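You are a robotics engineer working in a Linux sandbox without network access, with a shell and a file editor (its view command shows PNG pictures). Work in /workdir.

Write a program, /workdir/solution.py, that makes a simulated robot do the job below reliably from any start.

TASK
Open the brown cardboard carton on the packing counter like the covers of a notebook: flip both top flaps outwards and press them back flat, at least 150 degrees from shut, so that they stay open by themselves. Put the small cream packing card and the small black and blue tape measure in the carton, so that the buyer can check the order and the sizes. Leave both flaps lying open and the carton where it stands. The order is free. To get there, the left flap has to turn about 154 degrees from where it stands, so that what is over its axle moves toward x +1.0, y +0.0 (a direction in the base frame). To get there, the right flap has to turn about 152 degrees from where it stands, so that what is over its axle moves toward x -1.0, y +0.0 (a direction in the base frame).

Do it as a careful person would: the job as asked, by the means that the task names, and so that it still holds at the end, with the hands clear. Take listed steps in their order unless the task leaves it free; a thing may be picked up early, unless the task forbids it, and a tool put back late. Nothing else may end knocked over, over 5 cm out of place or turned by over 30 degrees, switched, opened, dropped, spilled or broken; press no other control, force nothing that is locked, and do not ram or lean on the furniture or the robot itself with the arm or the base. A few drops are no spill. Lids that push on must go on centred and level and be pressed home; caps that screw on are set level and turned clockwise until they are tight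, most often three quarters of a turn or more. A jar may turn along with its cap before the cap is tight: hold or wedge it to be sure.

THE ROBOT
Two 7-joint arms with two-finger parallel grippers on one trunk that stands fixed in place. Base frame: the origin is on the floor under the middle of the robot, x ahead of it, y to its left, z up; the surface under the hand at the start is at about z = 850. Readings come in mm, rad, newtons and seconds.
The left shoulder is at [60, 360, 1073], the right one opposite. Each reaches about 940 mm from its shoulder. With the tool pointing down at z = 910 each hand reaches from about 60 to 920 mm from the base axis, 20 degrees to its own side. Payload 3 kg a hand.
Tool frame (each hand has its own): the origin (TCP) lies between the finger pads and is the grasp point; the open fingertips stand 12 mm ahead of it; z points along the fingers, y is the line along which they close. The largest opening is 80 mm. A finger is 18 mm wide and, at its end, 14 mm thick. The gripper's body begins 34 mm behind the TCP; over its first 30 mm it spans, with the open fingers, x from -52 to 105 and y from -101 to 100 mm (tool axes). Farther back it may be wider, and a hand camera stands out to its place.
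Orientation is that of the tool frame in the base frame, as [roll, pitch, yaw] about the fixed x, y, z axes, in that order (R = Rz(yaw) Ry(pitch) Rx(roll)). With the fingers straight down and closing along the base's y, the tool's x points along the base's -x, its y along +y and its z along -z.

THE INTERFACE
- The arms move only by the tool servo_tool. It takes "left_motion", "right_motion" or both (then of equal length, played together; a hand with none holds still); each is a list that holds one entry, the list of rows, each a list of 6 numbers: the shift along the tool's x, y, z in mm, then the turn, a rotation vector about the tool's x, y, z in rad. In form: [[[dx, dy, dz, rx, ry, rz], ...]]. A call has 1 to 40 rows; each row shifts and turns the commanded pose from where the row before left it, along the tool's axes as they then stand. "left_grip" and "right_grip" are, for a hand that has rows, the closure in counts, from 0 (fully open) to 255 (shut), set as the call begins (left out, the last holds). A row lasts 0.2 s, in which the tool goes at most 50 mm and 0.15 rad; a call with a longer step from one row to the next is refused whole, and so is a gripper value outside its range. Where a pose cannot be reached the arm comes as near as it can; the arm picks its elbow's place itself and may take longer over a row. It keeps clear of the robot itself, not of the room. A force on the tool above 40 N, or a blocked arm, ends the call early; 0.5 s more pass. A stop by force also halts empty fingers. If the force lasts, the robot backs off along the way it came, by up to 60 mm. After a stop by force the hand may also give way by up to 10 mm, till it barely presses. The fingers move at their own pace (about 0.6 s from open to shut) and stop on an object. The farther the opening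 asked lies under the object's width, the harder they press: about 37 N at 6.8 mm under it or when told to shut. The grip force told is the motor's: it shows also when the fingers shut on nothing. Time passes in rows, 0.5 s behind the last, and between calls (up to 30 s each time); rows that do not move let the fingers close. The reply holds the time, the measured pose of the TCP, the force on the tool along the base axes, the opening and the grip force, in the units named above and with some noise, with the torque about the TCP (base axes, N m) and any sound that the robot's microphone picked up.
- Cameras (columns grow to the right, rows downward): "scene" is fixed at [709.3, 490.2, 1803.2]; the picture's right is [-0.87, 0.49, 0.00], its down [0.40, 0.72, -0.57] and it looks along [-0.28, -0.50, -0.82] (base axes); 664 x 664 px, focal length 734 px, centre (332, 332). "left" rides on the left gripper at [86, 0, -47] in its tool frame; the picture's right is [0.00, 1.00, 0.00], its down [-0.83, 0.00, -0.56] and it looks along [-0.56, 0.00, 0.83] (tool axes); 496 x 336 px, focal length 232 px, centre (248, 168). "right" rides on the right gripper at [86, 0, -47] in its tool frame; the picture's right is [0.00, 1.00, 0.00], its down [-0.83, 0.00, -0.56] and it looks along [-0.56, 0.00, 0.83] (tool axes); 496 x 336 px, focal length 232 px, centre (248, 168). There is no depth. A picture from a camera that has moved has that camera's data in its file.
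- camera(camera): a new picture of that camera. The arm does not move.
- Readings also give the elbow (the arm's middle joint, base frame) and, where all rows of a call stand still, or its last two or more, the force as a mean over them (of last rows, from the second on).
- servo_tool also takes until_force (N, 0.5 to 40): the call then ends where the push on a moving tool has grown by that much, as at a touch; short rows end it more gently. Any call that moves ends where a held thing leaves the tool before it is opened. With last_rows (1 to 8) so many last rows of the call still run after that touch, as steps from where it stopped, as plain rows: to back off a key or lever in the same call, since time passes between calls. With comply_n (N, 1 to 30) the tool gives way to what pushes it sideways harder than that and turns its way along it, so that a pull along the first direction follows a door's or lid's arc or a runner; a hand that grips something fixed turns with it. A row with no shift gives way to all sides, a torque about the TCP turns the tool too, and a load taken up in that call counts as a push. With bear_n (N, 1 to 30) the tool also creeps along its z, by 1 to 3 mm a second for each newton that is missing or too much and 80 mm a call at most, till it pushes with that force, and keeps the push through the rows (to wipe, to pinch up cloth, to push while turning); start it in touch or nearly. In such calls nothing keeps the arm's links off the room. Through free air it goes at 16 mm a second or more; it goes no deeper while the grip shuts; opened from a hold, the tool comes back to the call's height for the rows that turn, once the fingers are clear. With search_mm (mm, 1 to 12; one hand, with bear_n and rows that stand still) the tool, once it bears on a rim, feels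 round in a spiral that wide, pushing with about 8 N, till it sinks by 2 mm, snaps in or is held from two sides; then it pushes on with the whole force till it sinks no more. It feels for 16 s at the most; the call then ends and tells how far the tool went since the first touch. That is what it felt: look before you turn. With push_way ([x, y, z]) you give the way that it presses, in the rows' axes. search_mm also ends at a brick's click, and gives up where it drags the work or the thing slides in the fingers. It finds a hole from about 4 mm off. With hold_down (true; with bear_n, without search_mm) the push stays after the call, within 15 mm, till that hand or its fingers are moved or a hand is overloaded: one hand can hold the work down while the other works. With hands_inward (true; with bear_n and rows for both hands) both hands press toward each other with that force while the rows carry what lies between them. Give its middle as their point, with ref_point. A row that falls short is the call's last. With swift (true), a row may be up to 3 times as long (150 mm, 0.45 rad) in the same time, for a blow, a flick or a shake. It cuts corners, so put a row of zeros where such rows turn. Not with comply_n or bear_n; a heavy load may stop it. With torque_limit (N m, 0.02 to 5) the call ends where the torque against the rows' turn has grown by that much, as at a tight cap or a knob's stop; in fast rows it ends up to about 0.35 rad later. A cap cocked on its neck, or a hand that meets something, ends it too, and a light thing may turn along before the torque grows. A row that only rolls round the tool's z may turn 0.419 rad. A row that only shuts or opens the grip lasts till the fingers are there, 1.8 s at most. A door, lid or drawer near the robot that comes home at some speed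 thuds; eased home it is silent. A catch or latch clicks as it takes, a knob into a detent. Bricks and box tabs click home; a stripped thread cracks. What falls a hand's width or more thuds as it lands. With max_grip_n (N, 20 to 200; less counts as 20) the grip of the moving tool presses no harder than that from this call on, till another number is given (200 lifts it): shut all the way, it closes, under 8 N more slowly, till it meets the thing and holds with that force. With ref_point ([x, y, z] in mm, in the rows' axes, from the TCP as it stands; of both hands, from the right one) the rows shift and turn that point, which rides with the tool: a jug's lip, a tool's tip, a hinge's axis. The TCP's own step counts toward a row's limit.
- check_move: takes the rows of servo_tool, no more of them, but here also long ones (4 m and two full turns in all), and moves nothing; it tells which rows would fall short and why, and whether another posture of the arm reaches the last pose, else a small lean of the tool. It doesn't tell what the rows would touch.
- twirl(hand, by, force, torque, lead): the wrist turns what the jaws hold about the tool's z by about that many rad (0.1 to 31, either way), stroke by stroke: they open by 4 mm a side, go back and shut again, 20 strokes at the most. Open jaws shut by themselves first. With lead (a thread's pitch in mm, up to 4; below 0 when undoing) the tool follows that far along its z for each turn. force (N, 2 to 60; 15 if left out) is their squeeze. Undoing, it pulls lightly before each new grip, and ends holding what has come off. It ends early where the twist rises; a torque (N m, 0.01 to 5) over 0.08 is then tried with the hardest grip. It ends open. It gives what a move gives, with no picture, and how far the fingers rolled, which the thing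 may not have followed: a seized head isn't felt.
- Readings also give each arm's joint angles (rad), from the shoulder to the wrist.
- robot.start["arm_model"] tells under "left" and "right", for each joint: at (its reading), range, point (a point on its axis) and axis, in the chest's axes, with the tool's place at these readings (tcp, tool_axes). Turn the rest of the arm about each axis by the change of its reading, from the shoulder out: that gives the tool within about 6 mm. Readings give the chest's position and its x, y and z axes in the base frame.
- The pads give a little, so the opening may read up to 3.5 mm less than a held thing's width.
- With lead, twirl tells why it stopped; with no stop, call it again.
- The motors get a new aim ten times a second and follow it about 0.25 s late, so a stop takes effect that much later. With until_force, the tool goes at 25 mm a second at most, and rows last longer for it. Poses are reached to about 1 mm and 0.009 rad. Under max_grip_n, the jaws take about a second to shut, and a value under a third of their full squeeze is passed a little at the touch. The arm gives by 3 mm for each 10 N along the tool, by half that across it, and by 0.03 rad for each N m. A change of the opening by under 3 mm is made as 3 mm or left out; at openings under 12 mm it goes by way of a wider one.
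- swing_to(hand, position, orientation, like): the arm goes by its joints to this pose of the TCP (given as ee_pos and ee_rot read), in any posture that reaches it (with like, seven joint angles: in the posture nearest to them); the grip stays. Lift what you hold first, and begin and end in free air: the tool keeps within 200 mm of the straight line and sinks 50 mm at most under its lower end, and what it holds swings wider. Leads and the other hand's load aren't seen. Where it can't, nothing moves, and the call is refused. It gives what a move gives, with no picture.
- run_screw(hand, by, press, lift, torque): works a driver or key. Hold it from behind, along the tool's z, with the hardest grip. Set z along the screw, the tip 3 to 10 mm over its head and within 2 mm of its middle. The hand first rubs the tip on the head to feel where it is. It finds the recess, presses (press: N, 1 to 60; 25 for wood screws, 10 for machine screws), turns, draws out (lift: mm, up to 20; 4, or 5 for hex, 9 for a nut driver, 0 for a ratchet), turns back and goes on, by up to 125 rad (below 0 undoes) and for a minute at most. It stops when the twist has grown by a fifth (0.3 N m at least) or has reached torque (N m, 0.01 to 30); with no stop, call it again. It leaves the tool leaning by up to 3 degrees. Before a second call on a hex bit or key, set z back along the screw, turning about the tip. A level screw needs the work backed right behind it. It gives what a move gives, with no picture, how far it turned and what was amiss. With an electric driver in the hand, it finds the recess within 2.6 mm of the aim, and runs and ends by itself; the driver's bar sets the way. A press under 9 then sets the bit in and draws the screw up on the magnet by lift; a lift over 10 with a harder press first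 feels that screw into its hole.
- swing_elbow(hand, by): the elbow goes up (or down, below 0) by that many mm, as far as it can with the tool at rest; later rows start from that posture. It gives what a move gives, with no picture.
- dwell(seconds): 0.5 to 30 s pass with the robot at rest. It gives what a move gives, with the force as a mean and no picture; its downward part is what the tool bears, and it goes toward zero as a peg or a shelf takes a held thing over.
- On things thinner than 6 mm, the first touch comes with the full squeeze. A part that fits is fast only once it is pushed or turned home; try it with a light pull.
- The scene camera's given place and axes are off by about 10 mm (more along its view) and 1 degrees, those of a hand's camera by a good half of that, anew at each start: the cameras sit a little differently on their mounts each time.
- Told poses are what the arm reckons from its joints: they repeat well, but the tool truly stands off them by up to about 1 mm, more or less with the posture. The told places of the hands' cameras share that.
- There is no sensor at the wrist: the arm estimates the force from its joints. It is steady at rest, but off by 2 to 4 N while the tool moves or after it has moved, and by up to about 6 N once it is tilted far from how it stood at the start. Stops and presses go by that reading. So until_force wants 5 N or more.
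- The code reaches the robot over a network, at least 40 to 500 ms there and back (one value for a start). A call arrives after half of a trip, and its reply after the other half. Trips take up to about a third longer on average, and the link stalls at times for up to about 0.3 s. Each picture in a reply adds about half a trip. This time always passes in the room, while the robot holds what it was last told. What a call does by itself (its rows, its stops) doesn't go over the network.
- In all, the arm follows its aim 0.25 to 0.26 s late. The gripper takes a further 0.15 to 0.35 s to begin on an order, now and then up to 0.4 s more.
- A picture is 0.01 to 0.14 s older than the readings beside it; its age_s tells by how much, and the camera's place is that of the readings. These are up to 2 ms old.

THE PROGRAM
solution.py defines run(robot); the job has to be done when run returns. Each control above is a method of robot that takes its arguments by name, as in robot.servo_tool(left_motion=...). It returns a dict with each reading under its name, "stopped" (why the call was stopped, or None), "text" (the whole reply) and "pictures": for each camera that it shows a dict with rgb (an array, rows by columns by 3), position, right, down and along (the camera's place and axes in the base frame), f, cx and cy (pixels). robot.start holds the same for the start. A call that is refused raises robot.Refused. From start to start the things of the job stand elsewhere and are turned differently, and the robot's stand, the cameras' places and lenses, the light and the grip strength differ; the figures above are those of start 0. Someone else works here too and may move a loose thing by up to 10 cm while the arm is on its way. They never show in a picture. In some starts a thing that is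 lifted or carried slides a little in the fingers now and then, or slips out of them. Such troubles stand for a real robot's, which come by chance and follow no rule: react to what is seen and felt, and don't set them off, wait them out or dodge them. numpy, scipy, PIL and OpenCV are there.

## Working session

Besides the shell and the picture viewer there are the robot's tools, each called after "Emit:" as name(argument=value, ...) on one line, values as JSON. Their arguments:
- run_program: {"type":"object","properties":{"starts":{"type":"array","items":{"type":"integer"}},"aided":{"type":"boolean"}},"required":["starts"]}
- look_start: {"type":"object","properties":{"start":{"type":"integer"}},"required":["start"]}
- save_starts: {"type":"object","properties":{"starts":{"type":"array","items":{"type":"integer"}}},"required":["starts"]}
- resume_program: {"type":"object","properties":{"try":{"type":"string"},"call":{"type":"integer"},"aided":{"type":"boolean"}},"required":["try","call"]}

Start 0 reads:
time: 0.0
left_ee_pos: [508.9, 378.2, 1263.8]
left_ee_rot: [-3.142, 0.002, -3.142]
left_ft_force: [0.0, 0.0, 0.0]
left_moment: [0.0, 0.0, 0.0]
left_gripper_width: 79.9
left_grasp_force: 0.1
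left_joint angles: [-0.009, -0.332, -0.026, 1.93, -0.009, 1.541, -0.031]
left_elbow: [35.0, 361.8, 1399.0]
right_ee_pos: [536.9, -184.2, 1243.4]
right_ee_rot: [3.142, 0.0, -3.14]
right_ft_force: [0.0, 0.0, 0.0]
right_moment: [0.0, 0.0, 0.0]
right_gripper_width: 79.9
right_grasp_force: 0.0
right_joint angles: [0.251, -0.161, 0.093, 1.808, 0.014, 1.494, 0.34]
right_elbow: [88.0, -345.0, 1398.0]
chest position: [0.1, -0.1, 1072.9]
chest axes: [[1.0, 0.0, 0.0], [0.0, 1.0, 0.0], [0.0, 0.0, 1.0]]
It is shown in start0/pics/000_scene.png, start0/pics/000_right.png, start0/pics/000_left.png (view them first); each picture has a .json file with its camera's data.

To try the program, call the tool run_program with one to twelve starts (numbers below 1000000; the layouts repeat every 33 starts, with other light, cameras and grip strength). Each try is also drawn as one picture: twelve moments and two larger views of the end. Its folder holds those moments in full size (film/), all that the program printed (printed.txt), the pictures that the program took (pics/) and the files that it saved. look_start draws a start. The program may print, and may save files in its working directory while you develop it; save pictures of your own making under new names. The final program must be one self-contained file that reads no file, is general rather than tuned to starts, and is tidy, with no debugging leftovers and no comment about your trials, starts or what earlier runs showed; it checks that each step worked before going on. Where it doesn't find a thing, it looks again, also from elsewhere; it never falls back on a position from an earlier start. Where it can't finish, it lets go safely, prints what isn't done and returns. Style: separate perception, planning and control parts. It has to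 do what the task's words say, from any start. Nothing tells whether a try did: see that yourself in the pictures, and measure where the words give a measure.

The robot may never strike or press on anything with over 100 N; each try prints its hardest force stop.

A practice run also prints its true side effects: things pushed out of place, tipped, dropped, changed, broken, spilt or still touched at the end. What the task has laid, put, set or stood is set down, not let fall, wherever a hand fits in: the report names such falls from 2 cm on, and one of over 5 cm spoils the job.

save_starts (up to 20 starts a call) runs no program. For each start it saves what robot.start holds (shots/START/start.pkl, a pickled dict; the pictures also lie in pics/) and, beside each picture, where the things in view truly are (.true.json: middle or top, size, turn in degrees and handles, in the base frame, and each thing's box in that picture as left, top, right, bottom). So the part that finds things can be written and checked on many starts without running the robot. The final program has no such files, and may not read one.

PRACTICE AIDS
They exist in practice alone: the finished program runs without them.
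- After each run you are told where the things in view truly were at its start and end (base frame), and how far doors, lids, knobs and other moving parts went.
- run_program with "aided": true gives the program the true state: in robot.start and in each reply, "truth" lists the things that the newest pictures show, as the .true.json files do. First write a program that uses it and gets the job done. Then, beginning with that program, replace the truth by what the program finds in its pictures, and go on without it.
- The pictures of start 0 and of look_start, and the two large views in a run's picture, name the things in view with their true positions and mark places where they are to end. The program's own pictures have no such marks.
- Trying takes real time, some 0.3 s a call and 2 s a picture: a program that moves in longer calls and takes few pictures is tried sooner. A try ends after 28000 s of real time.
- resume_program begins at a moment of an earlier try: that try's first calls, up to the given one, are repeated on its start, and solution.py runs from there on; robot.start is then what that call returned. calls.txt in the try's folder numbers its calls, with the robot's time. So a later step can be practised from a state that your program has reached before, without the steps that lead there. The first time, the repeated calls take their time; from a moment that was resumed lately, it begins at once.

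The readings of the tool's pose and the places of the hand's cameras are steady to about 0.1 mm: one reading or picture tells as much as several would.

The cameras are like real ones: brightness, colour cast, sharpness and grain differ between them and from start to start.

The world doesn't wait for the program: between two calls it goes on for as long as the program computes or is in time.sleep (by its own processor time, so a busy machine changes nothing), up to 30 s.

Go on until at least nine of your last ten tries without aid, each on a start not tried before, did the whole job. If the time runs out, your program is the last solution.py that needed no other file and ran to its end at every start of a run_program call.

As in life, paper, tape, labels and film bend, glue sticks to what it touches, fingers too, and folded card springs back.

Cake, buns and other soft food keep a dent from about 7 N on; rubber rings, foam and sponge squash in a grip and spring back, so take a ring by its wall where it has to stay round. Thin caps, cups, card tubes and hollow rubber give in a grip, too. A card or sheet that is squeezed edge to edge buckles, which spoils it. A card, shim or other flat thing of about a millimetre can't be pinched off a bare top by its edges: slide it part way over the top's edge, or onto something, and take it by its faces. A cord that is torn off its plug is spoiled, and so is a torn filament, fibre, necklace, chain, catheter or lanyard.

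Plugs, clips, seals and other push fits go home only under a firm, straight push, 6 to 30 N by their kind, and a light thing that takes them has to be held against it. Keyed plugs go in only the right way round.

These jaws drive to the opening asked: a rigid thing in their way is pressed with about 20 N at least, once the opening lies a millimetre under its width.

```bash
cd /workdir; ls -laR . | head -50; cat start0/pics/*.json; python3 -V; nproc; free -g
```

```text
.:
total 16
drwxr-xr-x  4 agent agent 4096 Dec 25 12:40 .
drwxr-xr-x 22 root  root  4096 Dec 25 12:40 ..
drwxr-xr-x  2 agent agent 4096 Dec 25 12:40 pics
drwxr-xr-x  3 agent agent 4096 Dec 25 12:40 start0

./pics:
total 8
drwxr-xr-x 2 agent agent 4096 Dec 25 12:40 .
drwxr-xr-x 4 agent agent 4096 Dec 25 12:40 ..

./start0:
total 12
drwxr-xr-x 3 agent agent 4096 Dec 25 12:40 .
drwxr-xr-x 4 agent agent 4096 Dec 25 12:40 ..
drwxr-xr-x 2 agent agent 4096 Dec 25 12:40 pics

./start0/pics:
total 1136
drwxr-xr-x 2 agent agent   4096 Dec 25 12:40 .
drwxr-xr-x 3 agent agent   4096 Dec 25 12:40 ..
-rw-r--r-- 1 agent agent    193 Jan  1  1970 000_left.json
-rw-r--r-- 1 agent agent 260311 Jan  1  1970 000_left.png
-rw-r--r-- 1 agent agent    195 Jan  1  1970 000_right.json
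-rw-r--r-- 1 agent agent 191031 Jan  1  1970 000_right.png
-rw-r--r-- 1 agent agent    194 Jan  1  1970 000_scene.json
-rw-r--r-- 1 agent agent 685666 Jan  1  1970 000_scene.png
{"position": [423.4, 378.5, 1310.2], "right": [-0.0011, 1.0, 0.0006], "down": [0.8252, 0.0005, 0.5648], "along": [0.5648, 0.0011, -0.8252], "f": 231.8, "cx": 248.0, "cy": 168.0, "age_s": 0.072}{"position": [451.0, -184.0, 1290.9], "right": [-0.0023, 1.0, -0.0007], "down": [0.8262, 0.0022, 0.5633], "along": [0.5633, 0.0007, -0.8262], "f": 231.8, "cx": 248.0, "cy": 168.0, "age_s": 0.088}{"position": [709.3, 490.2, 1803.2], "right": [-0.8733, 0.4872, 0.0], "down": [0.3991, 0.7152, -0.5737], "along": [-0.2795, -0.501, -0.819], "f": 734.5, "cx": 332.0, "cy": 332.0, "age_s": 0.084}Python 3.13.15
2
               total        used        free      shared  buff/cache   available
Mem:               3           0           3           0           0           3
Swap:              0           0           0
```

View /workdir/start0/pics/000_scene.png

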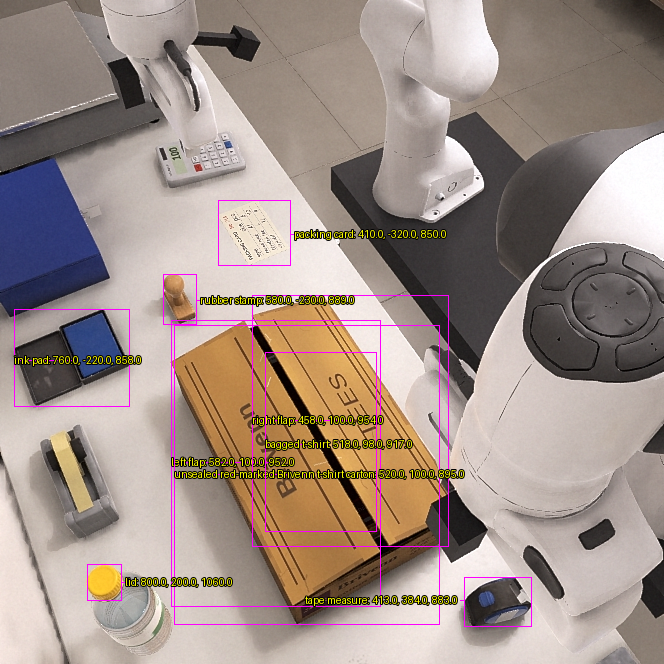

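View /workdir/start0/pics/000_right.png

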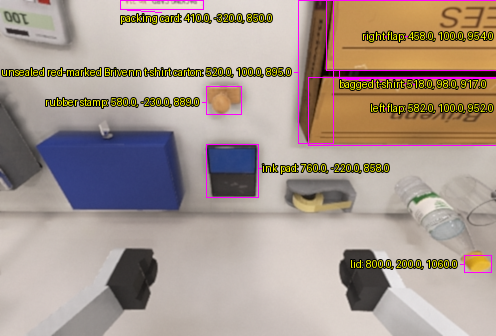

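View /workdir/start0/pics/000_left.png

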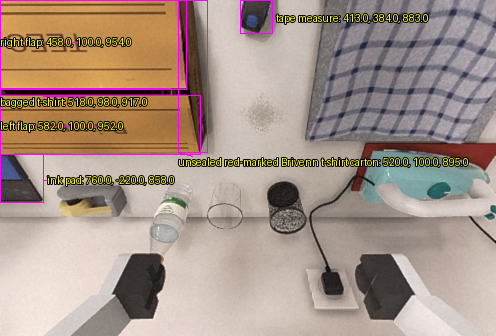

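Emit:
save_starts(starts=[0,1,2,3,4,5,6,7,8,9,10,11,12,13,14,15,16,17,18,19])

```text
shots/0: start.pkl, pics/000_scene.true.json, pics/000_right.true.json, pics/000_left.true.json
shots/1: start.pkl, pics/000_scene.true.json, pics/000_right.true.json, pics/000_left.true.json
shots/2: start.pkl, pics/000_scene.true.json, pics/000_right.true.json, pics/000_left.true.json
shots/3: start.pkl, pics/000_scene.true.json, pics/000_right.true.json, pics/000_left.true.json
shots/4: start.pkl, pics/000_scene.true.json, pics/000_right.true.json, pics/000_left.true.json
shots/5: start.pkl, pics/000_scene.true.json, pics/000_right.true.json, pics/000_left.true.json
shots/6: start.pkl, pics/000_scene.true.json, pics/000_right.true.json, pics/000_left.true.json
shots/7: start.pkl, pics/000_scene.true.json, pics/000_right.true.json, pics/000_left.true.json
shots/8: start.pkl, pics/000_scene.true.json, pics/000_right.true.json, pics/000_left.true.json
shots/9: start.pkl, pics/000_scene.true.json, pics/000_right.true.json, pics/000_left.true.json
shots/10: start.pkl, pics/000_scene.true.json, pics/000_right.true.json, pics/000_left.true.json
shots/11: start.pkl, pics/000_scene.true.json, pics/000_right.true.json, pics/000_left.true.json
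shots/12: start.pkl, pics/000_scene.true.json, pics/000_right.true.json, pics/000_left.true.json
shots/13: start.pkl, pics/000_scene.true.json, pics/000_right.true.json, pics/000_left.true.json
shots/14: start.pkl, pics/000_scene.true.json, pics/000_right.true.json, pics/000_left.true.json
shots/15: start.pkl, pics/000_scene.true.json, pics/000_right.true.json, pics/000_left.true.json
shots/16: start.pkl, pics/000_scene.true.json, pics/000_right.true.json, pics/000_left.true.json
shots/17: start.pkl, pics/000_scene.true.json, pics/000_right.true.json, pics/000_left.true.json
shots/18: start.pkl, pics/000_scene.true.json, pics/000_right.true.json, pics/000_left.true.json
shots/19: start.pkl, pics/000_scene.true.json, pics/000_right.true.json, pics/000_left.true.json
```

```bash
cd /workdir; ls shots/0 shots/0/pics; cat shots/0/pics/000_scene.true.json; echo; python3 -c "
import pickle,pprint
d=pickle.load(open('shots/0/start.pkl','rb'))
for k,v in d.items():
    if k=='pictures':
        for c,p in v.items(): print(c,{a:(b if a!='rgb' else b.shape) for a,b in p.items()})
    else: print(k); pprint.pprint(v,width=200)
"
```

```text
shots/0:
pics
start.pkl

shots/0/pics:
000_left.json
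000_left.png
000_left.true.json
000_right.json
000_right.png
000_right.true.json
000_scene.json
000_scene.png
000_scene.true.json
{"time_s": 0.0, "things": [{"name": "left flap", "centre": [582.0, 100.0, 952.0], "handles": [[530.0, 100.0, 963.0]], "moves": "turns", "axis": [0.0, 1.0, 0.0], "pivot": [638.0, 100.0, 941.0], "now": 10.8, "shut_open": [0.0, 170.0], "box": [171, 320, 380, 606]}, {"name": "right flap", "centre": [458.0, 100.0, 954.0], "handles": [[509.0, 100.0, 967.0]], "moves": "turns", "axis": [0.0, -1.0, 0.0], "pivot": [401.0, 100.0, 941.0], "now": 12.9, "shut_open": [0.0, 170.0], "box": [252, 295, 448, 546]}, {"name": "packing card", "centre": [410.0, -320.0, 850.0], "size": [127.0, 76.0, 1.0], "yaw": -90.0, "tilt": 0, "foot_top_z": [850.0, 851.0], "box": [218, 200, 290, 265]}, {"name": "unsealed red-marked Brivenn t-shirt carton", "centre": [520.0, 100.0, 895.0], "size": [237.0, 370.0, 89.0], "yaw": -180.0, "tilt": 0, "foot_top_z": [850.0, 939.0], "box": [174, 325, 439, 624]}, {"name": "tape measure", "centre": [413.0, 384.0, 883.0], "size": [72.0, 32.0, 67.0], "yaw": -16.0, "tilt": 1, "foot_top_z": [850.0, 917.0], "box": [464, 577, 531, 626]}, {"name": "rubber stamp", "centre": [580.0, -230.0, 889.0], "size": [62.0, 32.0, 78.0], "yaw": -90.0, "tilt": 0, "foot_top_z": [850.0, 928.0], "handles": [[580.0, -230.0, 911.0]], "box": [163, 274, 196, 324]}, {"name": "lid", "centre": [800.0, 200.0, 1060.0], "size": [32.0, 32.0, 13.0], "yaw": -90.0, "tilt": 0, "foot_top_z": [1053.0, 1066.0], "box": [87, 564, 121, 600]}, {"name": "bagged t-shirt", "centre": [518.0, 98.0, 917.0], "corners": [[423.0, 237.0, 909.0], [419.0, -35.0, 909.0], [613.0, -40.0, 923.0], [621.0, 234.0, 908.0]], "top_z": 930.0, "box": [265, 352, 376, 531]}, {"name": "ink pad", "centre": [760.0, -220.0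, 858.0], "size": [110.0, 144.0, 16.0], "yaw": -90.0, "tilt": 0, "foot_top_z": [850.0, 866.0], "box": [14, 309, 129, 406]}]}
stopped
None
text
('time: 0.0\n'
 'left_ee_pos: [508.9, 378.2, 1263.8]\n'
 'left_ee_rot: [-3.142, 0.002, -3.142]\n'
 'left_ft_force: [0.0, 0.0, 0.0]\n'
 'left_moment: [0.0, 0.0, 0.0]\n'
 'left_gripper_width: 79.9\n'
 'left_grasp_force: 0.1\n'
 'left_joint angles: [-0.009, -0.332, -0.026, 1.93, -0.009, 1.541, -0.031]\n'
 'left_elbow: [35.0, 361.8, 1399.0]\n'
 'right_ee_pos: [536.9, -184.2, 1243.4]\n'
 'right_ee_rot: [3.142, 0.0, -3.14]\n'
 'right_ft_force: [0.0, 0.0, 0.0]\n'
 'right_moment: [0.0, 0.0, 0.0]\n'
 'right_gripper_width: 79.9\n'
 'right_grasp_force: 0.0\n'
 'right_joint angles: [0.251, -0.161, 0.093, 1.808, 0.014, 1.494, 0.34]\n'
 'right_elbow: [88.0, -345.0, 1398.0]\n'
 'chest position: [0.1, -0.1, 1072.9]\n'
 'chest axes: [[1.0, 0.0, 0.0], [0.0, 1.0, 0.0], [0.0, 0.0, 1.0]]')
time
0.0
left_ee_pos
[508.9, 378.2, 1263.8]
left_ee_rot
[-3.142, 0.002, -3.142]
left_ft_force
[0.0, 0.0, 0.0]
left_moment
[0.0, 0.0, 0.0]
left_gripper_width
79.9
left_grasp_force
0.1
left_joint angles
[-0.009, -0.332, -0.026, 1.93, -0.009, 1.541, -0.031]
left_elbow
[35.0, 361.8, 1399.0]
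right_ee_pos
[536.9, -184.2, 1243.4]
right_ee_rot
[3.142, 0.0, -3.14]
right_ft_force
[0.0, 0.0, 0.0]
right_moment
[0.0, 0.0, 0.0]
right_gripper_width
79.9
right_grasp_force
0.0
right_joint angles
[0.251, -0.161, 0.093, 1.808, 0.014, 1.494, 0.34]
right_elbow
[88.0, -345.0, 1398.0]
chest position
[0.1, -0.1, 1072.9]
chest axes
[[1.0, 0.0, 0.0], [0.0, 1.0, 0.0], [0.0, 0.0, 1.0]]
scene {'position': array([ 709.3,  490.2, 1803.2]), 'right': array([-0.8733,  0.4872,  0.    ]), 'down': array([ 0.3991,  0.7152, -0.5737]), 'along': array([-0.2795, -0.501 , -0.819 ]), 'f': 734.5, 'cx': 332.0, 'cy': 332.0, 'age_s': 0.084, 'rgb': (664, 664, 3)}
right {'position': array([ 451. , -184. , 1290.9]), 'right': array([-2.3e-03,  1.0e+00, -7.0e-04]), 'down': array([0.8262, 0.0022, 0.5633]), 'along': array([ 5.633e-01,  7.000e-04, -8.262e-01]), 'f': 231.8, 'cx': 248.0, 'cy': 168.0, 'age_s': 0.088, 'rgb': (336, 496, 3)}
left {'position': array([ 423.4,  378.5, 1310.2]), 'right': array([-1.1e-03,  1.0e+00,  6.0e-04]), 'down': array([8.252e-01, 5.000e-04, 5.648e-01]), 'along': array([ 0.5648,  0.0011, -0.8252]), 'f': 231.8, 'cx': 248.0, 'cy': 168.0, 'age_s': 0.072, 'rgb': (336, 496, 3)}
arm_model
{'left': {'at': [-0.00855, -0.33179, -0.02566, 1.92999, -0.00873, 1.542, -0.03194],
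          'axis': [[0.0, 0.0, -1.0], [-0.0086, 1.0, 0.0], [0.3257, 0.0028, -0.9455], [-0.0329, 0.9994, -0.0084], [-0.9991, -0.0326, 0.0275], [-0.0326, 0.9995, 0.0004], [-0.0013, -0.0004, 1.0]],
          'point': [[60.0, 360.0, 0.0], [60.0, 360.0, 0.0], [-42.9, 359.1, 298.8], [35.0, 361.9, 325.6], [420.9, 375.2, 397.5], [420.9, 375.2, 397.5], [509.0, 378.1, 290.7]],
          'range': [[-2.86234, 2.86234], [-1.72788, 1.72788], [-2.86234, 2.86234], [0.10472, 3.03687], [-2.86234, 2.86234], [-0.57596, 3.12414], [-3.64774, 2.07694]],
          'slides': [False, False, False, False, False, False, False],
          'tcp': [509.1, 378.1, 190.7],
          'tool_axes': [[-1.0, -0.0007, -0.0013], [-0.0007, 1.0, 0.0004], [0.0013, 0.0004, -1.0]]},
 'right': {'at': [0.2508, -0.16092, 0.09268, 1.80886, 0.01431, 1.49348, 0.33947],
           'axis': [[0.0, 0.0, 1.0], [-0.2482, 0.9687, 0.0], [-0.1552, -0.0398, 0.9871], [-0.3357, 0.9418, -0.0148], [0.9395, 0.3337, -0.0778], [-0.3347, 0.9423, -0.0006], [-0.0004, -0.0008, -1.0]],
           'point': [[60.0, -360.0, 0.0], [60.0, -360.0, 0.0], [11.0, -372.6, 311.9], [87.6, -345.0, 325.1], [454.0, -213.6, 377.4], [454.0, -213.6, 377.4], [536.9, -184.2, 270.4]],
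           'range': [[-2.86234, 2.86234], [-1.72788, 1.72788], [-2.86234, 2.86234], [0.10472, 3.03687], [-2.86234, 2.86234], [-0.57596, 3.12414], [-3.64774, 2.07694]],
           'slides': [False, False, False, False, False, False, False],
           'tcp': [536.8, -184.3, 170.4],
           'tool_axes': [[-1.0, -0.0018, 0.0004], [-0.0018, 1.0, -0.0008], [-0.0004, -0.0008, -1.0]]}}
```

Emit:
save_starts(starts=[20,21,22,23,24,25,26,27,28,29,30,31,32,33,34,35,36,37,38,39])

```text
shots/20: start.pkl, pics/000_scene.true.json, pics/000_right.true.json, pics/000_left.true.json
shots/21: start.pkl, pics/000_scene.true.json, pics/000_right.true.json, pics/000_left.true.json
shots/22: start.pkl, pics/000_scene.true.json, pics/000_right.true.json, pics/000_left.true.json
shots/23: start.pkl, pics/000_scene.true.json, pics/000_right.true.json, pics/000_left.true.json
shots/24: start.pkl, pics/000_scene.true.json, pics/000_right.true.json, pics/000_left.true.json
shots/25: start.pkl, pics/000_scene.true.json, pics/000_right.true.json, pics/000_left.true.json
shots/26: start.pkl, pics/000_scene.true.json, pics/000_right.true.json, pics/000_left.true.json
shots/27: start.pkl, pics/000_scene.true.json, pics/000_right.true.json, pics/000_left.true.json
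shots/28: start.pkl, pics/000_scene.true.json, pics/000_right.true.json, pics/000_left.true.json
shots/29: start.pkl, pics/000_scene.true.json, pics/000_right.true.json, pics/000_left.true.json
shots/30: start.pkl, pics/000_scene.true.json, pics/000_right.true.json, pics/000_left.true.json
shots/31: start.pkl, pics/000_scene.true.json, pics/000_right.true.json, pics/000_left.true.json
shots/32: start.pkl, pics/000_scene.true.json, pics/000_right.true.json, pics/000_left.true.json
shots/33: start.pkl, pics/000_scene.true.json, pics/000_right.true.json, pics/000_left.true.json
shots/34: start.pkl, pics/000_scene.true.json, pics/000_right.true.json, pics/000_left.true.json
shots/35: start.pkl, pics/000_scene.true.json, pics/000_right.true.json, pics/000_left.true.json
shots/36: start.pkl, pics/000_scene.true.json, pics/000_right.true.json, pics/000_left.true.json
shots/37: start.pkl, pics/000_scene.true.json, pics/000_right.true.json, pics/000_left.true.json
shots/38: start.pkl, pics/000_scene.true.json, pics/000_right.true.json, pics/000_left.true.json
shots/39: start.pkl, pics/000_scene.true.json, pics/000_right.true.json, pics/000_left.true.json
```

```bash
cd /workdir; mkdir -p dev; cat > dev/summ.py <<'E'
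import json,pickle,glob,numpy as np
from PIL import Image
for s in range(40):
    T={}
    for c in ['scene','left','right']:
        for t in json.load(open(f'shots/{s}/pics/000_{c}.true.json'))['things']: T.setdefault(t['name'],t)
    d=pickle.load(open(f'shots/{s}/start.pkl','rb'))
    def g(k):
        for n,t in T.items():
            if k in n: return t
        return {}
    c=g('carton'); l=g('left flap'); r=g('right flap'); k=g('card'); m=g('tape m')
    print(s,'C',c.get('centre'),c.get('size'),c.get('yaw'),'L',l.get('now'),l.get('pivot'),'R',r.get('now'),r.get('pivot'),'K',k.get('centre'),k.get('yaw'),k.get('size'),'T',m.get('centre'),m.get('yaw'),m.get('size'),m.get('tilt'))
    print('    ',d['left_ee_pos'],d['right_ee_pos'],d['chest position'],d['pictures']['scene']['position'],d['pictures']['scene']['f'],[ (n,t['centre']) for n,t in T.items() if not any(x in n for x in['carton','flap','card','tape m'])])
for k in range(0,40,12):
    im=Image.new('RGB',(4*498,3*498))
    for i,s in enumerate(range(k,min(k+12,40))):
        d=pickle.load(open(f'shots/{s}/start.pkl','rb'))
        im.paste(Image.fromarray(d['pictures']['scene']['rgb']).resize((498,498)),((i%4)*498,(i//4)*498))
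    im.save(f'dev/m{k}.png')
E
python3 dev/summ.py
```

```text
0 C [520.0, 100.0, 895.0] [237.0, 370.0, 89.0] -180.0 L 10.8 [638.0, 100.0, 941.0] R 12.9 [401.0, 100.0, 941.0] K [410.0, -320.0, 850.0] -90.0 [127.0, 76.0, 1.0] T [413.0, 384.0, 883.0] -16.0 [72.0, 32.0, 67.0] 1
     [508.9, 378.2, 1263.8] [536.9, -184.2, 1243.4] [0.1, -0.1, 1072.9] [ 709.3  490.2 1803.2] 734.5 [('rubber stamp', [580.0, -230.0, 889.0]), ('lid', [800.0, 200.0, 1060.0]), ('bagged t-shirt', [518.0, 98.0, 917.0]), ('ink pad', [760.0, -220.0, 858.0])]
1 C [537.0, 106.0, 895.0] [237.0, 370.0, 89.0] -176.0 L 10.8 [655.0, 113.0, 941.0] R 12.9 [419.0, 99.0, 941.0] K [410.0, -320.0, 850.0] -90.0 [127.0, 76.0, 1.0] T [332.0, 260.0, 883.0] 47.0 [72.0, 32.0, 67.0] 1
     [459.8, 243.8, 1213.3] [472.6, -112.1, 1238.6] [0.0, -0.2, 1073.1] [ 766.3 -606.8 1641. ] 533.4 [('bagged t-shirt', [535.0, 104.0, 917.0]), ('lid', [800.0, 200.0, 1060.0]), ('rubber stamp', [580.0, -230.0, 889.0]), ('water bottle', [800.0, 200.0, 956.0])]
2 C [520.0, 50.0, 895.0] [237.0, 370.0, 89.0] -180.0 L 10.8 [638.0, 50.0, 941.0] R 12.9 [401.0, 50.0, 941.0] K [410.0, -370.0, 850.0] -90.0 [127.0, 76.0, 1.0] T [469.0, 274.0, 883.0] 171.0 [72.0, 32.0, 67.0] 1
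     [496.6, 247.9, 1268.6] [639.7, -190.3, 1207.5] [0.0, 0.0, 1073.0] [ 604.4  651.4 1526.8] 605.8 [('rubber stamp', [580.0, -280.0, 889.0]), ('ink pad', [760.0, -270.0, 858.0]), ('lid', [800.0, 150.0, 1060.0]), ('bagged t-shirt', [518.0, 48.0, 917.0]), ('tape dispenser', [810.0, -70.0, 886.0]), ('cash box lid', [741.0, -510.0, 913.0])]
3 C [605.0, 58.0, 895.0] [237.0, 370.0, 89.0] -178.0 L 10.8 [723.0, 63.0, 941.0] R 12.9 [487.0, 54.0, 941.0] K [460.0, -370.0, 850.0] -90.0 [127.0, 76.0, 1.0] T [424.0, 362.0, 883.0] 119.0 [72.0, 32.0, 67.0] 1
     [484.1, 271.0, 1243.1] [553.1, -167.0, 1269.1] [0.1, 0.0, 1072.9] [ 701.6  709.5 1610.6] 534.4 [('bagged t-shirt', [603.0, 56.0, 917.0]), ('rubber stamp', [630.0, -280.0, 889.0]), ('lid', [850.0, 150.0, 1060.0])]
4 C [534.0, 60.0, 895.0] [237.0, 370.0, 89.0] 177.0 L 10.8 [652.0, 54.0, 941.0] R 12.9 [416.0, 66.0, 941.0] K [410.0, -420.0, 850.0] -90.0 [127.0, 76.0, 1.0] T [344.0, 210.0, 883.0] 18.0 [72.0, 32.0, 67.0] 1
     [609.2, 317.1, 1224.5] [525.1, -155.2, 1268.4] [-0.0, -0.0, 1073.0] [ 213.1 -693.1 1701.7] 659.6 [('lid', [800.0, 100.0, 1060.0]), ('iron plug', [885.0, 440.0, 1050.0]), ('pen pot', [810.0, 360.0, 899.0]), ('tumbler', [800.0, 220.0, 896.0]), ('water bottle', [800.0, 100.0, 956.0]), ('bagged t-shirt', [532.0, 58.0, 917.0]), ('iron cord', [824.0, 474.0, 901.0]), ('rubber stamp', [580.0, -330.0, 889.0])]
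5 C [582.0, 31.0, 895.0] [237.0, 370.0, 89.0] -144.0 L 10.8 [678.0, 101.0, 941.0] R 12.9 [486.0, -39.0, 941.0] K [460.0, -370.0, 850.0] -90.0 [127.0, 76.0, 1.0] T [637.0, 382.0, 883.0] 116.0 [72.0, 32.0, 67.0] 1
     [576.6, 339.2, 1237.6] [614.8, -259.0, 1191.8] [-0.0, 0.1, 1073.0] [ 681.6  505.5 1817.3] 610.6 [('rubber stamp', [630.0, -280.0, 889.0]), ('lid', [850.0, 150.0, 1060.0]), ('ink pad', [810.0, -270.0, 858.0]), ('bagged t-shirt', [582.0, 28.0, 917.0]), ('cash box key', [706.0, -509.0, 886.0]), ('cash box lid', [791.0, -510.0, 913.0]), ('iron plug', [935.0, 490.0, 1050.0]), ('cash box', [790.0, -510.0, 880.0]), ('water bottle', [850.0, 150.0, 956.0]), ('tape dispenser', [860.0, -70.0, 886.0])]
6 C [630.0, 79.0, 895.0] [237.0, 370.0, 89.0] -104.0 L 10.8 [659.0, 194.0, 941.0] R 12.9 [601.0, -36.0, 941.0] K [510.0, -370.0, 850.0] -90.0 [127.0, 76.0, 1.0] T [633.0, 372.0, 883.0] 65.0 [72.0, 32.0, 67.0] 1
     [514.7, 315.7, 1233.2] [520.3, -216.0, 1213.2] [0.1, -0.1, 1073.0] [ 854.4 -548.4 1750.4] 592.4 [('rubber stamp', [680.0, -280.0, 889.0]), ('bagged t-shirt', [631.0, 77.0, 917.0])]
7 C [590.0, 87.0, 895.0] [237.0, 370.0, 89.0] 161.0 L 10.8 [702.0, 47.0, 941.0] R 12.9 [478.0, 127.0, 941.0] K [460.0, -370.0, 850.0] -90.0 [127.0, 76.0, 1.0] T [541.0, 390.0, 883.0] -151.0 [72.0, 32.0, 67.0] 1
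     [438.0, 295.0, 1243.5] [529.8, -148.4, 1277.3] [-0.0, -0.0, 1073.2] [ 800.6 -698.2 1618.7] 556.2 [('bagged t-shirt', [588.0, 86.0, 917.0]), ('rubber stamp', [630.0, -280.0, 889.0])]
8 C [449.0, 74.0, 895.0] [237.0, 370.0, 89.0] 134.0 L 10.8 [531.0, -11.0, 941.0] R 12.9 [367.0, 160.0, 941.0] K [360.0, -370.0, 850.0] -90.0 [127.0, 76.0, 1.0] T [640.0, 385.0, 883.0] -116.0 [72.0, 32.0, 67.0] 1
     [466.3, 236.0, 1206.2] [619.1, -201.9, 1256.0] [0.1, -0.0, 1072.9] [ 475.  -693.9 1713.4] 702.3 [('lid', [750.0, 150.0, 1060.0]), ('bagged t-shirt', [446.0, 74.0, 917.0]), ('rubber stamp', [530.0, -280.0, 889.0]), ('water bottle', [750.0, 150.0, 956.0]), ('ink pad', [710.0, -270.0, 858.0]), ('tumbler', [750.0, 270.0, 896.0]), ('tape dispenser', [760.0, -70.0, 886.0])]
9 C [511.0, 140.0, 895.0] [237.0, 370.0, 89.0] -161.0 L 10.8 [623.0, 178.0, 941.0] R 12.9 [399.0, 102.0, 941.0] K [410.0, -270.0, 850.0] -90.0 [127.0, 76.0, 1.0] T [523.0, 477.0, 883.0] 178.0 [72.0, 32.0, 67.0] 1
     [509.2, 334.0, 1204.2] [483.8, -38.9, 1288.5] [-0.1, -0.0, 1072.9] [ 717.6 -470.5 1773.9] 549.1 [('lid', [800.0, 250.0, 1060.0]), ('bagged t-shirt', [510.0, 137.0, 917.0]), ('water bottle', [800.0, 250.0, 956.0]), ('tumbler', [800.0, 370.0, 896.0]), ('rubber stamp', [580.0, -180.0, 889.0])]
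10 C [672.0, -34.0, 895.0] [237.0, 370.0, 89.0] 178.0 L 10.8 [790.0, -37.0, 941.0] R 12.9 [554.0, -30.0, 941.0] K [510.0, -420.0, 850.0] -90.0 [127.0, 76.0, 1.0] T [471.0, 300.0, 883.0] -10.0 [72.0, 32.0, 67.0] 1
     [509.5, 165.9, 1203.9] [479.8, -245.7, 1236.0] [-0.0, 0.1, 1072.9] [ 871.7  451.9 1808.2] 563.8 [('bagged t-shirt', [670.0, -36.0, 917.0]), ('rubber stamp', [680.0, -330.0, 889.0]), ('lid', [900.0, 100.0, 1060.0])]
11 C [568.0, 24.0, 895.0] [237.0, 370.0, 89.0] 121.0 L 10.8 [630.0, -77.0, 941.0] R 12.9 [506.0, 125.0, 941.0] K [460.0, -370.0, 850.0] -90.0 [127.0, 76.0, 1.0] T [558.0, 361.0, 883.0] -73.0 [72.0, 32.0, 67.0] 1
     [532.9, 276.7, 1185.8] [548.5, -154.1, 1232.7] [-0.1, -0.0, 1072.9] [ 689.   685.8 1621.5] 707.8 [('lid', [850.0, 150.0, 1060.0]), ('bagged t-shirt', [565.0, 25.0, 917.0]), ('rubber stamp', [630.0, -280.0, 889.0]), ('water bottle', [850.0, 150.0, 956.0]), ('tumbler', [850.0, 270.0, 896.0])]
12 C [663.0, -39.0, 895.0] [237.0, 370.0, 89.0] 110.0 L 10.8 [703.0, -150.0, 941.0] R 12.9 [623.0, 73.0, 941.0] K [560.0, -470.0, 850.0] -90.0 [127.0, 76.0, 1.0] T [706.0, 213.0, 883.0] 3.0 [72.0, 32.0, 67.0] 1
     [514.2, 212.5, 1241.9] [497.7, -302.0, 1279.1] [-0.2, -0.1, 1073.1] [ 717.9  557.1 1591.7] 658.4 [('bagged t-shirt', [660.0, -38.0, 917.0])]
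13 C [579.0, 18.0, 895.0] [237.0, 370.0, 89.0] -167.0 L 10.8 [694.0, 46.0, 941.0] R 12.9 [464.0, -9.0, 941.0] K [410.0, -370.0, 850.0] -90.0 [127.0, 76.0, 1.0] T [409.0, 377.0, 883.0] -135.0 [72.0, 32.0, 67.0] 1
     [605.6, 338.2, 1234.3] [551.5, -269.4, 1204.6] [-0.1, 0.1, 1072.9] [ 336.3  688.  1677. ] 763.1 [('lid', [800.0, 150.0, 1060.0]), ('rubber stamp', [580.0, -280.0, 889.0]), ('iron plug', [885.0, 490.0, 1050.0]), ('ink pad', [760.0, -270.0, 858.0]), ('water bottle', [800.0, 150.0, 956.0]), ('pen pot', [810.0, 410.0, 899.0]), ('bagged t-shirt', [578.0, 16.0, 917.0]), ('tumbler', [800.0, 270.0, 896.0]), ('cash box key', [656.0, -509.0, 886.0]), ('cash box lid', [741.0, -510.0, 913.0])]
14 C [645.0, 38.0, 895.0] [237.0, 370.0, 89.0] -169.0 L 10.8 [761.0, 62.0, 941.0] R 12.9 [529.0, 15.0, 941.0] K [510.0, -370.0, 850.0] -90.0 [127.0, 76.0, 1.0] T [501.0, 350.0, 883.0] 20.0 [72.0, 32.0, 67.0] 1
     [520.9, 300.1, 1185.8] [496.2, -219.4, 1224.2] [0.0, -0.0, 1073.1] [ 689.1 -682.3 1703. ] 581.3 [('bagged t-shirt', [644.0, 36.0, 917.0]), ('rubber stamp', [680.0, -280.0, 889.0]), ('lid', [900.0, 150.0, 1060.0])]
15 C [470.0, -50.0, 895.0] [237.0, 370.0, 89.0] -180.0 L 10.8 [588.0, -50.0, 941.0] R 12.9 [351.0, -50.0, 941.0] K [360.0, -470.0, 850.0] -90.0 [127.0, 76.0, 1.0] T [401.0, 195.0, 883.0] -120.0 [72.0, 32.0, 67.0] 1
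     [574.6, 96.8, 1200.7] [591.2, -356.3, 1233.3] [0.2, -0.1, 1073.0] [ 290.  -735.9 1738.7] 748.7 [('lid', [750.0, 50.0, 1060.0]), ('water bottle', [750.0, 50.0, 956.0]), ('bagged t-shirt', [468.0, -52.0, 917.0]), ('rubber stamp', [530.0, -380.0, 889.0]), ('tumbler', [750.0, 170.0, 896.0]), ('ink pad', [710.0, -370.0, 858.0]), ('iron plug', [835.0, 390.0, 1050.0]), ('pen pot', [760.0, 310.0, 899.0]), ('cash box lid', [691.0, -610.0, 913.0])]
16 C [579.0, 59.0, 895.0] [237.0, 370.0, 89.0] -180.0 L 10.8 [697.0, 60.0, 941.0] R 12.9 [460.0, 58.0, 941.0] K [460.0, -270.0, 850.0] -90.0 [127.0, 76.0, 1.0] T [406.0, 470.0, 883.0] 2.0 [72.0, 32.0, 67.0] 1
     [559.1, 310.9, 1193.6] [545.5, -137.1, 1222.8] [0.2, 0.0, 1073.1] [ 764.6  527.6 1826.5] 567.2 [('lid', [850.0, 250.0, 1060.0]), ('rubber stamp', [630.0, -180.0, 889.0]), ('bagged t-shirt', [577.0, 57.0, 917.0]), ('water bottle', [850.0, 250.0, 956.0]), ('tumbler', [850.0, 370.0, 896.0]), ('ink pad', [810.0, -170.0, 858.0])]
17 C [613.0, 44.0, 895.0] [237.0, 370.0, 89.0] -110.0 L 10.8 [654.0, 155.0, 941.0] R 12.9 [572.0, -67.0, 941.0] K [510.0, -420.0, 850.0] -90.0 [127.0, 76.0, 1.0] T [602.0, 289.0, 883.0] -87.0 [72.0, 32.0, 67.0] 1
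     [491.7, 212.0, 1257.7] [498.3, -187.3, 1230.7] [0.3, -0.0, 1073.0] [ 775.6 -593.2 1775.7] 612.7 [('bagged t-shirt', [614.0, 42.0, 917.0]), ('rubber stamp', [680.0, -330.0, 889.0])]
18 C [611.0, 6.0, 895.0] [237.0, 370.0, 89.0] 177.0 L 10.8 [729.0, 0.0, 941.0] R 12.9 [493.0, 12.0, 941.0] K [460.0, -420.0, 850.0] -90.0 [127.0, 76.0, 1.0] T [704.0, 320.0, 883.0] -60.0 [72.0, 32.0, 67.0] 1
     [534.6, 276.3, 1211.5] [656.4, -234.0, 1199.0] [-0.0, -0.2, 1072.8] [ 181.1 -711.5 1620.9] 755.8 [('rubber stamp', [630.0, -330.0, 889.0]), ('bagged t-shirt', [609.0, 4.0, 917.0]), ('ink pad', [810.0, -320.0, 858.0]), ('lid', [850.0, 100.0, 1060.0]), ('tape dispenser', [860.0, -120.0, 886.0])]
19 C [694.0, 109.0, 895.0] [237.0, 370.0, 89.0] -167.0 L 10.8 [809.0, 136.0, 941.0] R 12.9 [579.0, 82.0, 941.0] K [560.0, -320.0, 850.0] -90.0 [127.0, 76.0, 1.0] T [519.0, 441.0, 883.0] -16.0 [72.0, 32.0, 67.0] 1
     [522.1, 257.3, 1215.6] [477.1, -90.4, 1283.5] [0.2, 0.0, 1073.0] [ 773.  -483.9 1812.4] 551.2 [('bagged t-shirt', [693.0, 107.0, 917.0])]
20 C [513.0, 103.0, 895.0] [237.0, 370.0, 89.0] -163.0 L 10.8 [627.0, 137.0, 941.0] R 12.9 [399.0, 69.0, 941.0] K [410.0, -370.0, 850.0] -90.0 [127.0, 76.0, 1.0] T [530.0, 385.0, 883.0] 165.0 [72.0, 32.0, 67.0] 1
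     [533.1, 266.0, 1258.3] [599.0, -117.7, 1235.3] [0.1, -0.1, 1073.1] [ 478.1 -144.7 1985.1] 586.2 [('lid', [800.0, 150.0, 1060.0]), ('bagged t-shirt', [512.0, 100.0, 917.0]), ('rubber stamp', [580.0, -280.0, 889.0]), ('tape dispenser', [810.0, -70.0, 886.0]), ('water bottle', [800.0, 150.0, 956.0]), ('ink pad', [760.0, -270.0, 858.0])]
21 C [562.0, 78.0, 895.0] [237.0, 370.0, 89.0] -163.0 L 10.8 [675.0, 113.0, 941.0] R 12.9 [449.0, 43.0, 941.0] K [410.0, -320.0, 850.0] -90.0 [127.0, 76.0, 1.0] T [440.0, 401.0, 883.0] -117.0 [72.0, 32.0, 67.0] 1
     [607.0, 306.9, 1201.5] [582.7, -104.4, 1271.2] [0.2, -0.0, 1072.9] [ 392.6  -39.6 1995.6] 557.5 [('lid', [800.0, 200.0, 1060.0]), ('water bottle', [800.0, 200.0, 956.0]), ('bagged t-shirt', [561.0, 75.0, 917.0]), ('tumbler', [800.0, 320.0, 896.0]), ('iron plug', [885.0, 540.0, 1050.0]), ('pen pot', [810.0, 460.0, 899.0]), ('rubber stamp', [580.0, -230.0, 889.0])]
22 C [610.0, 136.0, 895.0] [237.0, 370.0, 89.0] 159.0 L 10.8 [720.0, 93.0, 941.0] R 12.9 [500.0, 179.0, 941.0] K [460.0, -370.0, 850.0] -90.0 [127.0, 76.0, 1.0] T [384.0, 333.0, 883.0] 132.0 [72.0, 32.0, 67.0] 1
     [453.0, 279.6, 1218.7] [481.4, -62.0, 1280.3] [0.1, -0.0, 1072.8] [ 695.8 -592.4 1753.3] 542.3 [('bagged t-shirt', [607.0, 135.0, 917.0]), ('lid', [850.0, 150.0, 1060.0])]
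23 C [698.0, 40.0, 895.0] [237.0, 370.0, 89.0] 118.0 L 10.8 [753.0, -65.0, 941.0] R 12.9 [643.0, 145.0, 941.0] K [610.0, -420.0, 850.0] -90.0 [127.0, 76.0, 1.0] T [807.0, 304.0, 883.0] -58.0 [72.0, 32.0, 67.0] 1
     [576.8, 299.6, 1223.4] [497.6, -186.6, 1196.9] [-0.0, -0.0, 1073.0] [ 896.3 -722.9 1649.6] 633.2 [('bagged t-shirt', [695.0, 41.0, 917.0])]
24 C [635.0, 48.0, 895.0] [237.0, 370.0, 89.0] 173.0 L 10.8 [753.0, 33.0, 941.0] R 12.9 [517.0, 63.0, 941.0] K [460.0, -320.0, 850.0] -90.0 [127.0, 76.0, 1.0] T [429.0, 395.0, 883.0] 21.0 [72.0, 32.0, 67.0] 1
     [467.2, 256.4, 1217.5] [540.4, -237.7, 1188.8] [-0.0, -0.0, 1072.9] [ 666.6 1043.3 1826.7] 796.0 [('rubber stamp', [630.0, -230.0, 889.0]), ('bagged t-shirt', [633.0, 46.0, 917.0]), ('cash box key', [706.0, -459.0, 886.0]), ('lid', [850.0, 200.0, 1060.0]), ('ink pad', [810.0, -220.0, 858.0]), ('cash box lid', [791.0, -460.0, 913.0]), ('calculator', [470.0, -520.0, 860.0])]
25 C [706.0, -38.0, 895.0] [237.0, 370.0, 89.0] -106.0 L 10.8 [739.0, 76.0, 941.0] R 12.9 [673.0, -152.0, 941.0] K [610.0, -420.0, 850.0] -90.0 [127.0, 76.0, 1.0] T [812.0, 323.0, 883.0] 135.0 [72.0, 32.0, 67.0] 1
     [504.8, 197.6, 1222.0] [477.4, -235.8, 1190.1] [0.2, -0.1, 1073.1] [ 917.5  434.4 1790.6] 648.7 [('bagged t-shirt', [707.0, -40.0, 917.0]), ('rubber stamp', [780.0, -330.0, 889.0])]
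26 C [470.0, 100.0, 895.0] [237.0, 370.0, 89.0] -180.0 L 10.8 [588.0, 100.0, 941.0] R 12.9 [351.0, 100.0, 941.0] K [360.0, -320.0, 850.0] -90.0 [127.0, 76.0, 1.0] T [424.0, 371.0, 883.0] 163.0 [72.0, 32.0, 67.0] 1
     [506.0, 373.7, 1276.5] [555.5, -70.2, 1249.2] [0.0, 0.0, 1073.0] [ 227.8  760.6 1543.5] 720.3 [('lid', [750.0, 200.0, 1060.0]), ('bagged t-shirt', [468.0, 98.0, 917.0]), ('rubber stamp', [530.0, -230.0, 889.0]), ('iron plug', [835.0, 540.0, 1050.0]), ('tape dispenser', [760.0, -20.0, 886.0]), ('ink pad', [710.0, -220.0, 858.0])]
27 C [654.0, -43.0, 895.0] [237.0, 370.0, 89.0] 172.0 L 10.8 [771.0, -61.0, 941.0] R 12.9 [537.0, -25.0, 941.0] K [460.0, -420.0, 850.0] -90.0 [127.0, 76.0, 1.0] T [563.0, 256.0, 883.0] -66.0 [72.0, 32.0, 67.0] 1
     [503.7, 177.6, 1209.3] [547.2, -297.0, 1197.3] [0.0, -0.1, 1073.0] [ 771.3  384.4 1788.5] 579.1 [('rubber stamp', [630.0, -330.0, 889.0]), ('lid', [850.0, 100.0, 1060.0]), ('bagged t-shirt', [652.0, -45.0, 917.0]), ('ink pad', [810.0, -320.0, 858.0]), ('cash box key', [706.0, -559.0, 886.0]), ('water bottle', [850.0, 100.0, 956.0])]
28 C [583.0, 195.0, 895.0] [237.0, 370.0, 89.0] -140.0 L 10.8 [674.0, 271.0, 941.0] R 12.9 [492.0, 119.0, 941.0] K [460.0, -270.0, 850.0] -90.0 [127.0, 76.0, 1.0] T [453.0, 482.0, 883.0] -164.0 [72.0, 32.0, 67.0] 1
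     [491.8, 433.1, 1287.5] [485.1, -8.0, 1225.5] [-0.1, -0.2, 1073.2] [ 704.6 -652.3 1638.6] 585.4 [('bagged t-shirt', [583.0, 192.0, 917.0]), ('rubber stamp', [630.0, -180.0, 889.0])]
29 C [449.0, 15.0, 895.0] [237.0, 370.0, 89.0] 173.0 L 10.8 [567.0, 1.0, 941.0] R 12.9 [331.0, 29.0, 941.0] K [360.0, -370.0, 850.0] -90.0 [127.0, 76.0, 1.0] T [650.0, 270.0, 883.0] 29.0 [72.0, 32.0, 67.0] 1
     [520.8, 282.4, 1230.7] [558.9, -175.9, 1271.9] [0.1, 0.1, 1073.2] [ 279.7  685.3 1549.9] 576.9 [('lid', [750.0, 150.0, 1060.0]), ('water bottle', [750.0, 150.0, 956.0]), ('rubber stamp', [530.0, -280.0, 889.0]), ('tumbler', [750.0, 270.0, 896.0]), ('bagged t-shirt', [447.0, 13.0, 917.0]), ('pen pot', [760.0, 410.0, 899.0]), ('ink pad', [710.0, -270.0, 858.0])]
30 C [630.0, -122.0, 895.0] [237.0, 370.0, 89.0] 172.0 L 10.8 [747.0, -138.0, 941.0] R 12.9 [513.0, -106.0, 941.0] K [510.0, -470.0, 850.0] -90.0 [127.0, 76.0, 1.0] T [635.0, 201.0, 883.0] -99.0 [72.0, 32.0, 67.0] 1
     [511.6, 56.4, 1265.1] [498.4, -413.0, 1288.8] [-0.2, -0.1, 1073.2] [ 718.4 -800.7 1645.2] 611.7 [('bagged t-shirt', [628.0, -124.0, 917.0]), ('lid', [900.0, 50.0, 1060.0])]
31 C [498.0, 155.0, 895.0] [237.0, 370.0, 89.0] 131.0 L 10.8 [576.0, 66.0, 941.0] R 12.9 [420.0, 244.0, 941.0] K [410.0, -270.0, 850.0] -90.0 [127.0, 76.0, 1.0] T [475.0, 489.0, 883.0] -156.0 [72.0, 32.0, 67.0] 1
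     [562.2, 414.6, 1271.9] [552.3, -31.9, 1255.4] [0.1, 0.1, 1073.0] [ 487.1 -630.3 1686.9] 706.6 [('lid', [800.0, 250.0, 1060.0]), ('bagged t-shirt', [495.0, 155.0, 917.0]), ('rubber stamp', [580.0, -180.0, 889.0]), ('iron plug', [885.0, 590.0, 1050.0]), ('water bottle', [800.0, 250.0, 956.0])]
32 C [470.0, 50.0, 895.0] [237.0, 370.0, 89.0] -180.0 L 10.8 [588.0, 50.0, 941.0] R 12.9 [351.0, 50.0, 941.0] K [360.0, -370.0, 850.0] -90.0 [127.0, 76.0, 1.0] T [455.0, 298.0, 883.0] -12.0 [72.0, 32.0, 67.0] 1
     [484.1, 198.6, 1248.7] [608.8, -244.7, 1217.3] [0.1, 0.0, 1073.0] [ 399.5 -127.8 1948. ] 592.0 [('lid', [750.0, 150.0, 1060.0]), ('rubber stamp', [530.0, -280.0, 889.0]), ('bagged t-shirt', [468.0, 48.0, 917.0]), ('ink pad', [710.0, -270.0, 858.0]), ('cash box lid', [691.0, -510.0, 913.0]), ('water bottle', [750.0, 150.0, 956.0]), ('tape dispenser', [760.0, -70.0, 886.0]), ('cash box key', [606.0, -509.0, 886.0]), ('cash box', [690.0, -510.0, 880.0])]
33 C [520.0, 100.0, 895.0] [237.0, 370.0, 89.0] -180.0 L 10.8 [638.0, 100.0, 941.0] R 12.9 [401.0, 100.0, 941.0] K [410.0, -320.0, 850.0] -90.0 [127.0, 76.0, 1.0] T [413.0, 385.0, 883.0] -16.0 [72.0, 32.0, 67.0] 1
     [438.8, 316.5, 1245.3] [577.0, -95.5, 1222.6] [-0.2, 0.2, 1072.9] [ 718.1  464.3 1816.6] 671.5 [('bagged t-shirt', [518.0, 98.0, 917.0]), ('rubber stamp', [580.0, -230.0, 889.0]), ('lid', [800.0, 200.0, 1060.0]), ('ink pad', [760.0, -220.0, 858.0]), ('tape dispenser', [810.0, -20.0, 886.0])]
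34 C [537.0, 106.0, 895.0] [237.0, 370.0, 89.0] -176.0 L 10.8 [655.0, 113.0, 941.0] R 12.9 [419.0, 99.0, 941.0] K [410.0, -320.0, 850.0] -90.0 [127.0, 76.0, 1.0] T [332.0, 260.0, 883.0] 47.0 [72.0, 32.0, 67.0] 1
     [593.0, 337.5, 1210.9] [465.5, -138.2, 1281.0] [0.1, 0.1, 1073.0] [ 411.    71.1 1932.2] 505.5 [('lid', [800.0, 200.0, 1060.0]), ('water bottle', [800.0, 200.0, 956.0]), ('bagged t-shirt', [535.0, 104.0, 917.0]), ('tumbler', [800.0, 320.0, 896.0]), ('pen pot', [810.0, 460.0, 899.0]), ('rubber stamp', [580.0, -230.0, 889.0])]
35 C [520.0, 50.0, 895.0] [237.0, 370.0, 89.0] -180.0 L 10.8 [638.0, 50.0, 941.0] R 12.9 [401.0, 50.0, 941.0] K [410.0, -370.0, 850.0] -90.0 [127.0, 76.0, 1.0] T [469.0, 274.0, 883.0] 171.0 [72.0, 32.0, 67.0] 1
     [612.9, 302.3, 1219.0] [634.5, -193.5, 1236.0] [-0.0, 0.0, 1073.0] [ 380.4  592.9 1621.3] 779.7 [('lid', [800.0, 150.0, 1060.0]), ('water bottle', [800.0, 150.0, 956.0]), ('rubber stamp', [580.0, -280.0, 889.0]), ('tumbler', [800.0, 270.0, 896.0]), ('pen pot', [810.0, 410.0, 899.0]), ('ink pad', [760.0, -270.0, 858.0]), ('bagged t-shirt', [518.0, 48.0, 917.0]), ('tape dispenser', [810.0, -70.0, 886.0]), ('iron cord', [824.0, 524.0, 901.0])]
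36 C [605.0, 58.0, 895.0] [237.0, 370.0, 89.0] -178.0 L 10.8 [723.0, 63.0, 941.0] R 12.9 [487.0, 54.0, 941.0] K [460.0, -370.0, 850.0] -90.0 [127.0, 76.0, 1.0] T [424.0, 362.0, 883.0] 119.0 [72.0, 32.0, 67.0] 1
     [549.1, 252.3, 1257.6] [485.6, -188.9, 1190.0] [-0.0, 0.1, 1072.9] [ 814.7  619.1 1668.5] 558.4 [('rubber stamp', [630.0, -280.0, 889.0]), ('lid', [850.0, 150.0, 1060.0]), ('bagged t-shirt', [603.0, 56.0, 917.0])]
37 C [534.0, 60.0, 895.0] [237.0, 370.0, 89.0] 177.0 L 10.8 [652.0, 54.0, 941.0] R 12.9 [416.0, 66.0, 941.0] K [410.0, -420.0, 850.0] -90.0 [127.0, 76.0, 1.0] T [344.0, 210.0, 883.0] 18.0 [72.0, 32.0, 67.0] 1
     [554.0, 295.8, 1223.2] [516.6, -195.6, 1239.9] [-0.1, 0.2, 1073.2] [ 541.5 -184.6 1950.2] 592.5 [('lid', [800.0, 100.0, 1060.0]), ('bagged t-shirt', [532.0, 58.0, 917.0]), ('rubber stamp', [580.0, -330.0, 889.0]), ('iron plug', [885.0, 440.0, 1050.0]), ('pen pot', [810.0, 360.0, 899.0]), ('water bottle', [800.0, 100.0, 956.0]), ('tumbler', [800.0, 220.0, 896.0])]
38 C [582.0, 31.0, 895.0] [237.0, 370.0, 89.0] -144.0 L 10.8 [678.0, 101.0, 941.0] R 12.9 [486.0, -39.0, 941.0] K [460.0, -370.0, 850.0] -90.0 [127.0, 76.0, 1.0] T [638.0, 382.0, 883.0] 116.0 [72.0, 32.0, 67.0] 1
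     [564.7, 234.9, 1277.9] [633.9, -273.5, 1228.5] [0.0, -0.1, 1073.0] [ 556.1  755.3 1587.5] 668.9 [('rubber stamp', [630.0, -280.0, 889.0]), ('lid', [850.0, 150.0, 1060.0]), ('ink pad', [810.0, -270.0, 858.0]), ('bagged t-shirt', [582.0, 28.0, 917.0]), ('cash box key', [706.0, -509.0, 886.0]), ('cash box lid', [791.0, -510.0, 913.0])]
39 C [630.0, 79.0, 895.0] [237.0, 370.0, 89.0] -104.0 L 10.8 [659.0, 194.0, 941.0] R 12.9 [601.0, -36.0, 941.0] K [510.0, -370.0, 850.0] -90.0 [127.0, 76.0, 1.0] T [633.0, 372.0, 883.0] 65.0 [72.0, 32.0, 67.0] 1
     [583.2, 265.1, 1267.5] [641.7, -262.2, 1255.5] [0.0, -0.0, 1072.9] [ 785.3  693.4 2091.2] 859.7 [('rubber stamp', [680.0, -280.0, 889.0]), ('lid', [900.0, 150.0, 1060.0]), ('bagged t-shirt', [631.0, 77.0, 917.0]), ('ink pad', [860.0, -270.0, 858.0])]
```

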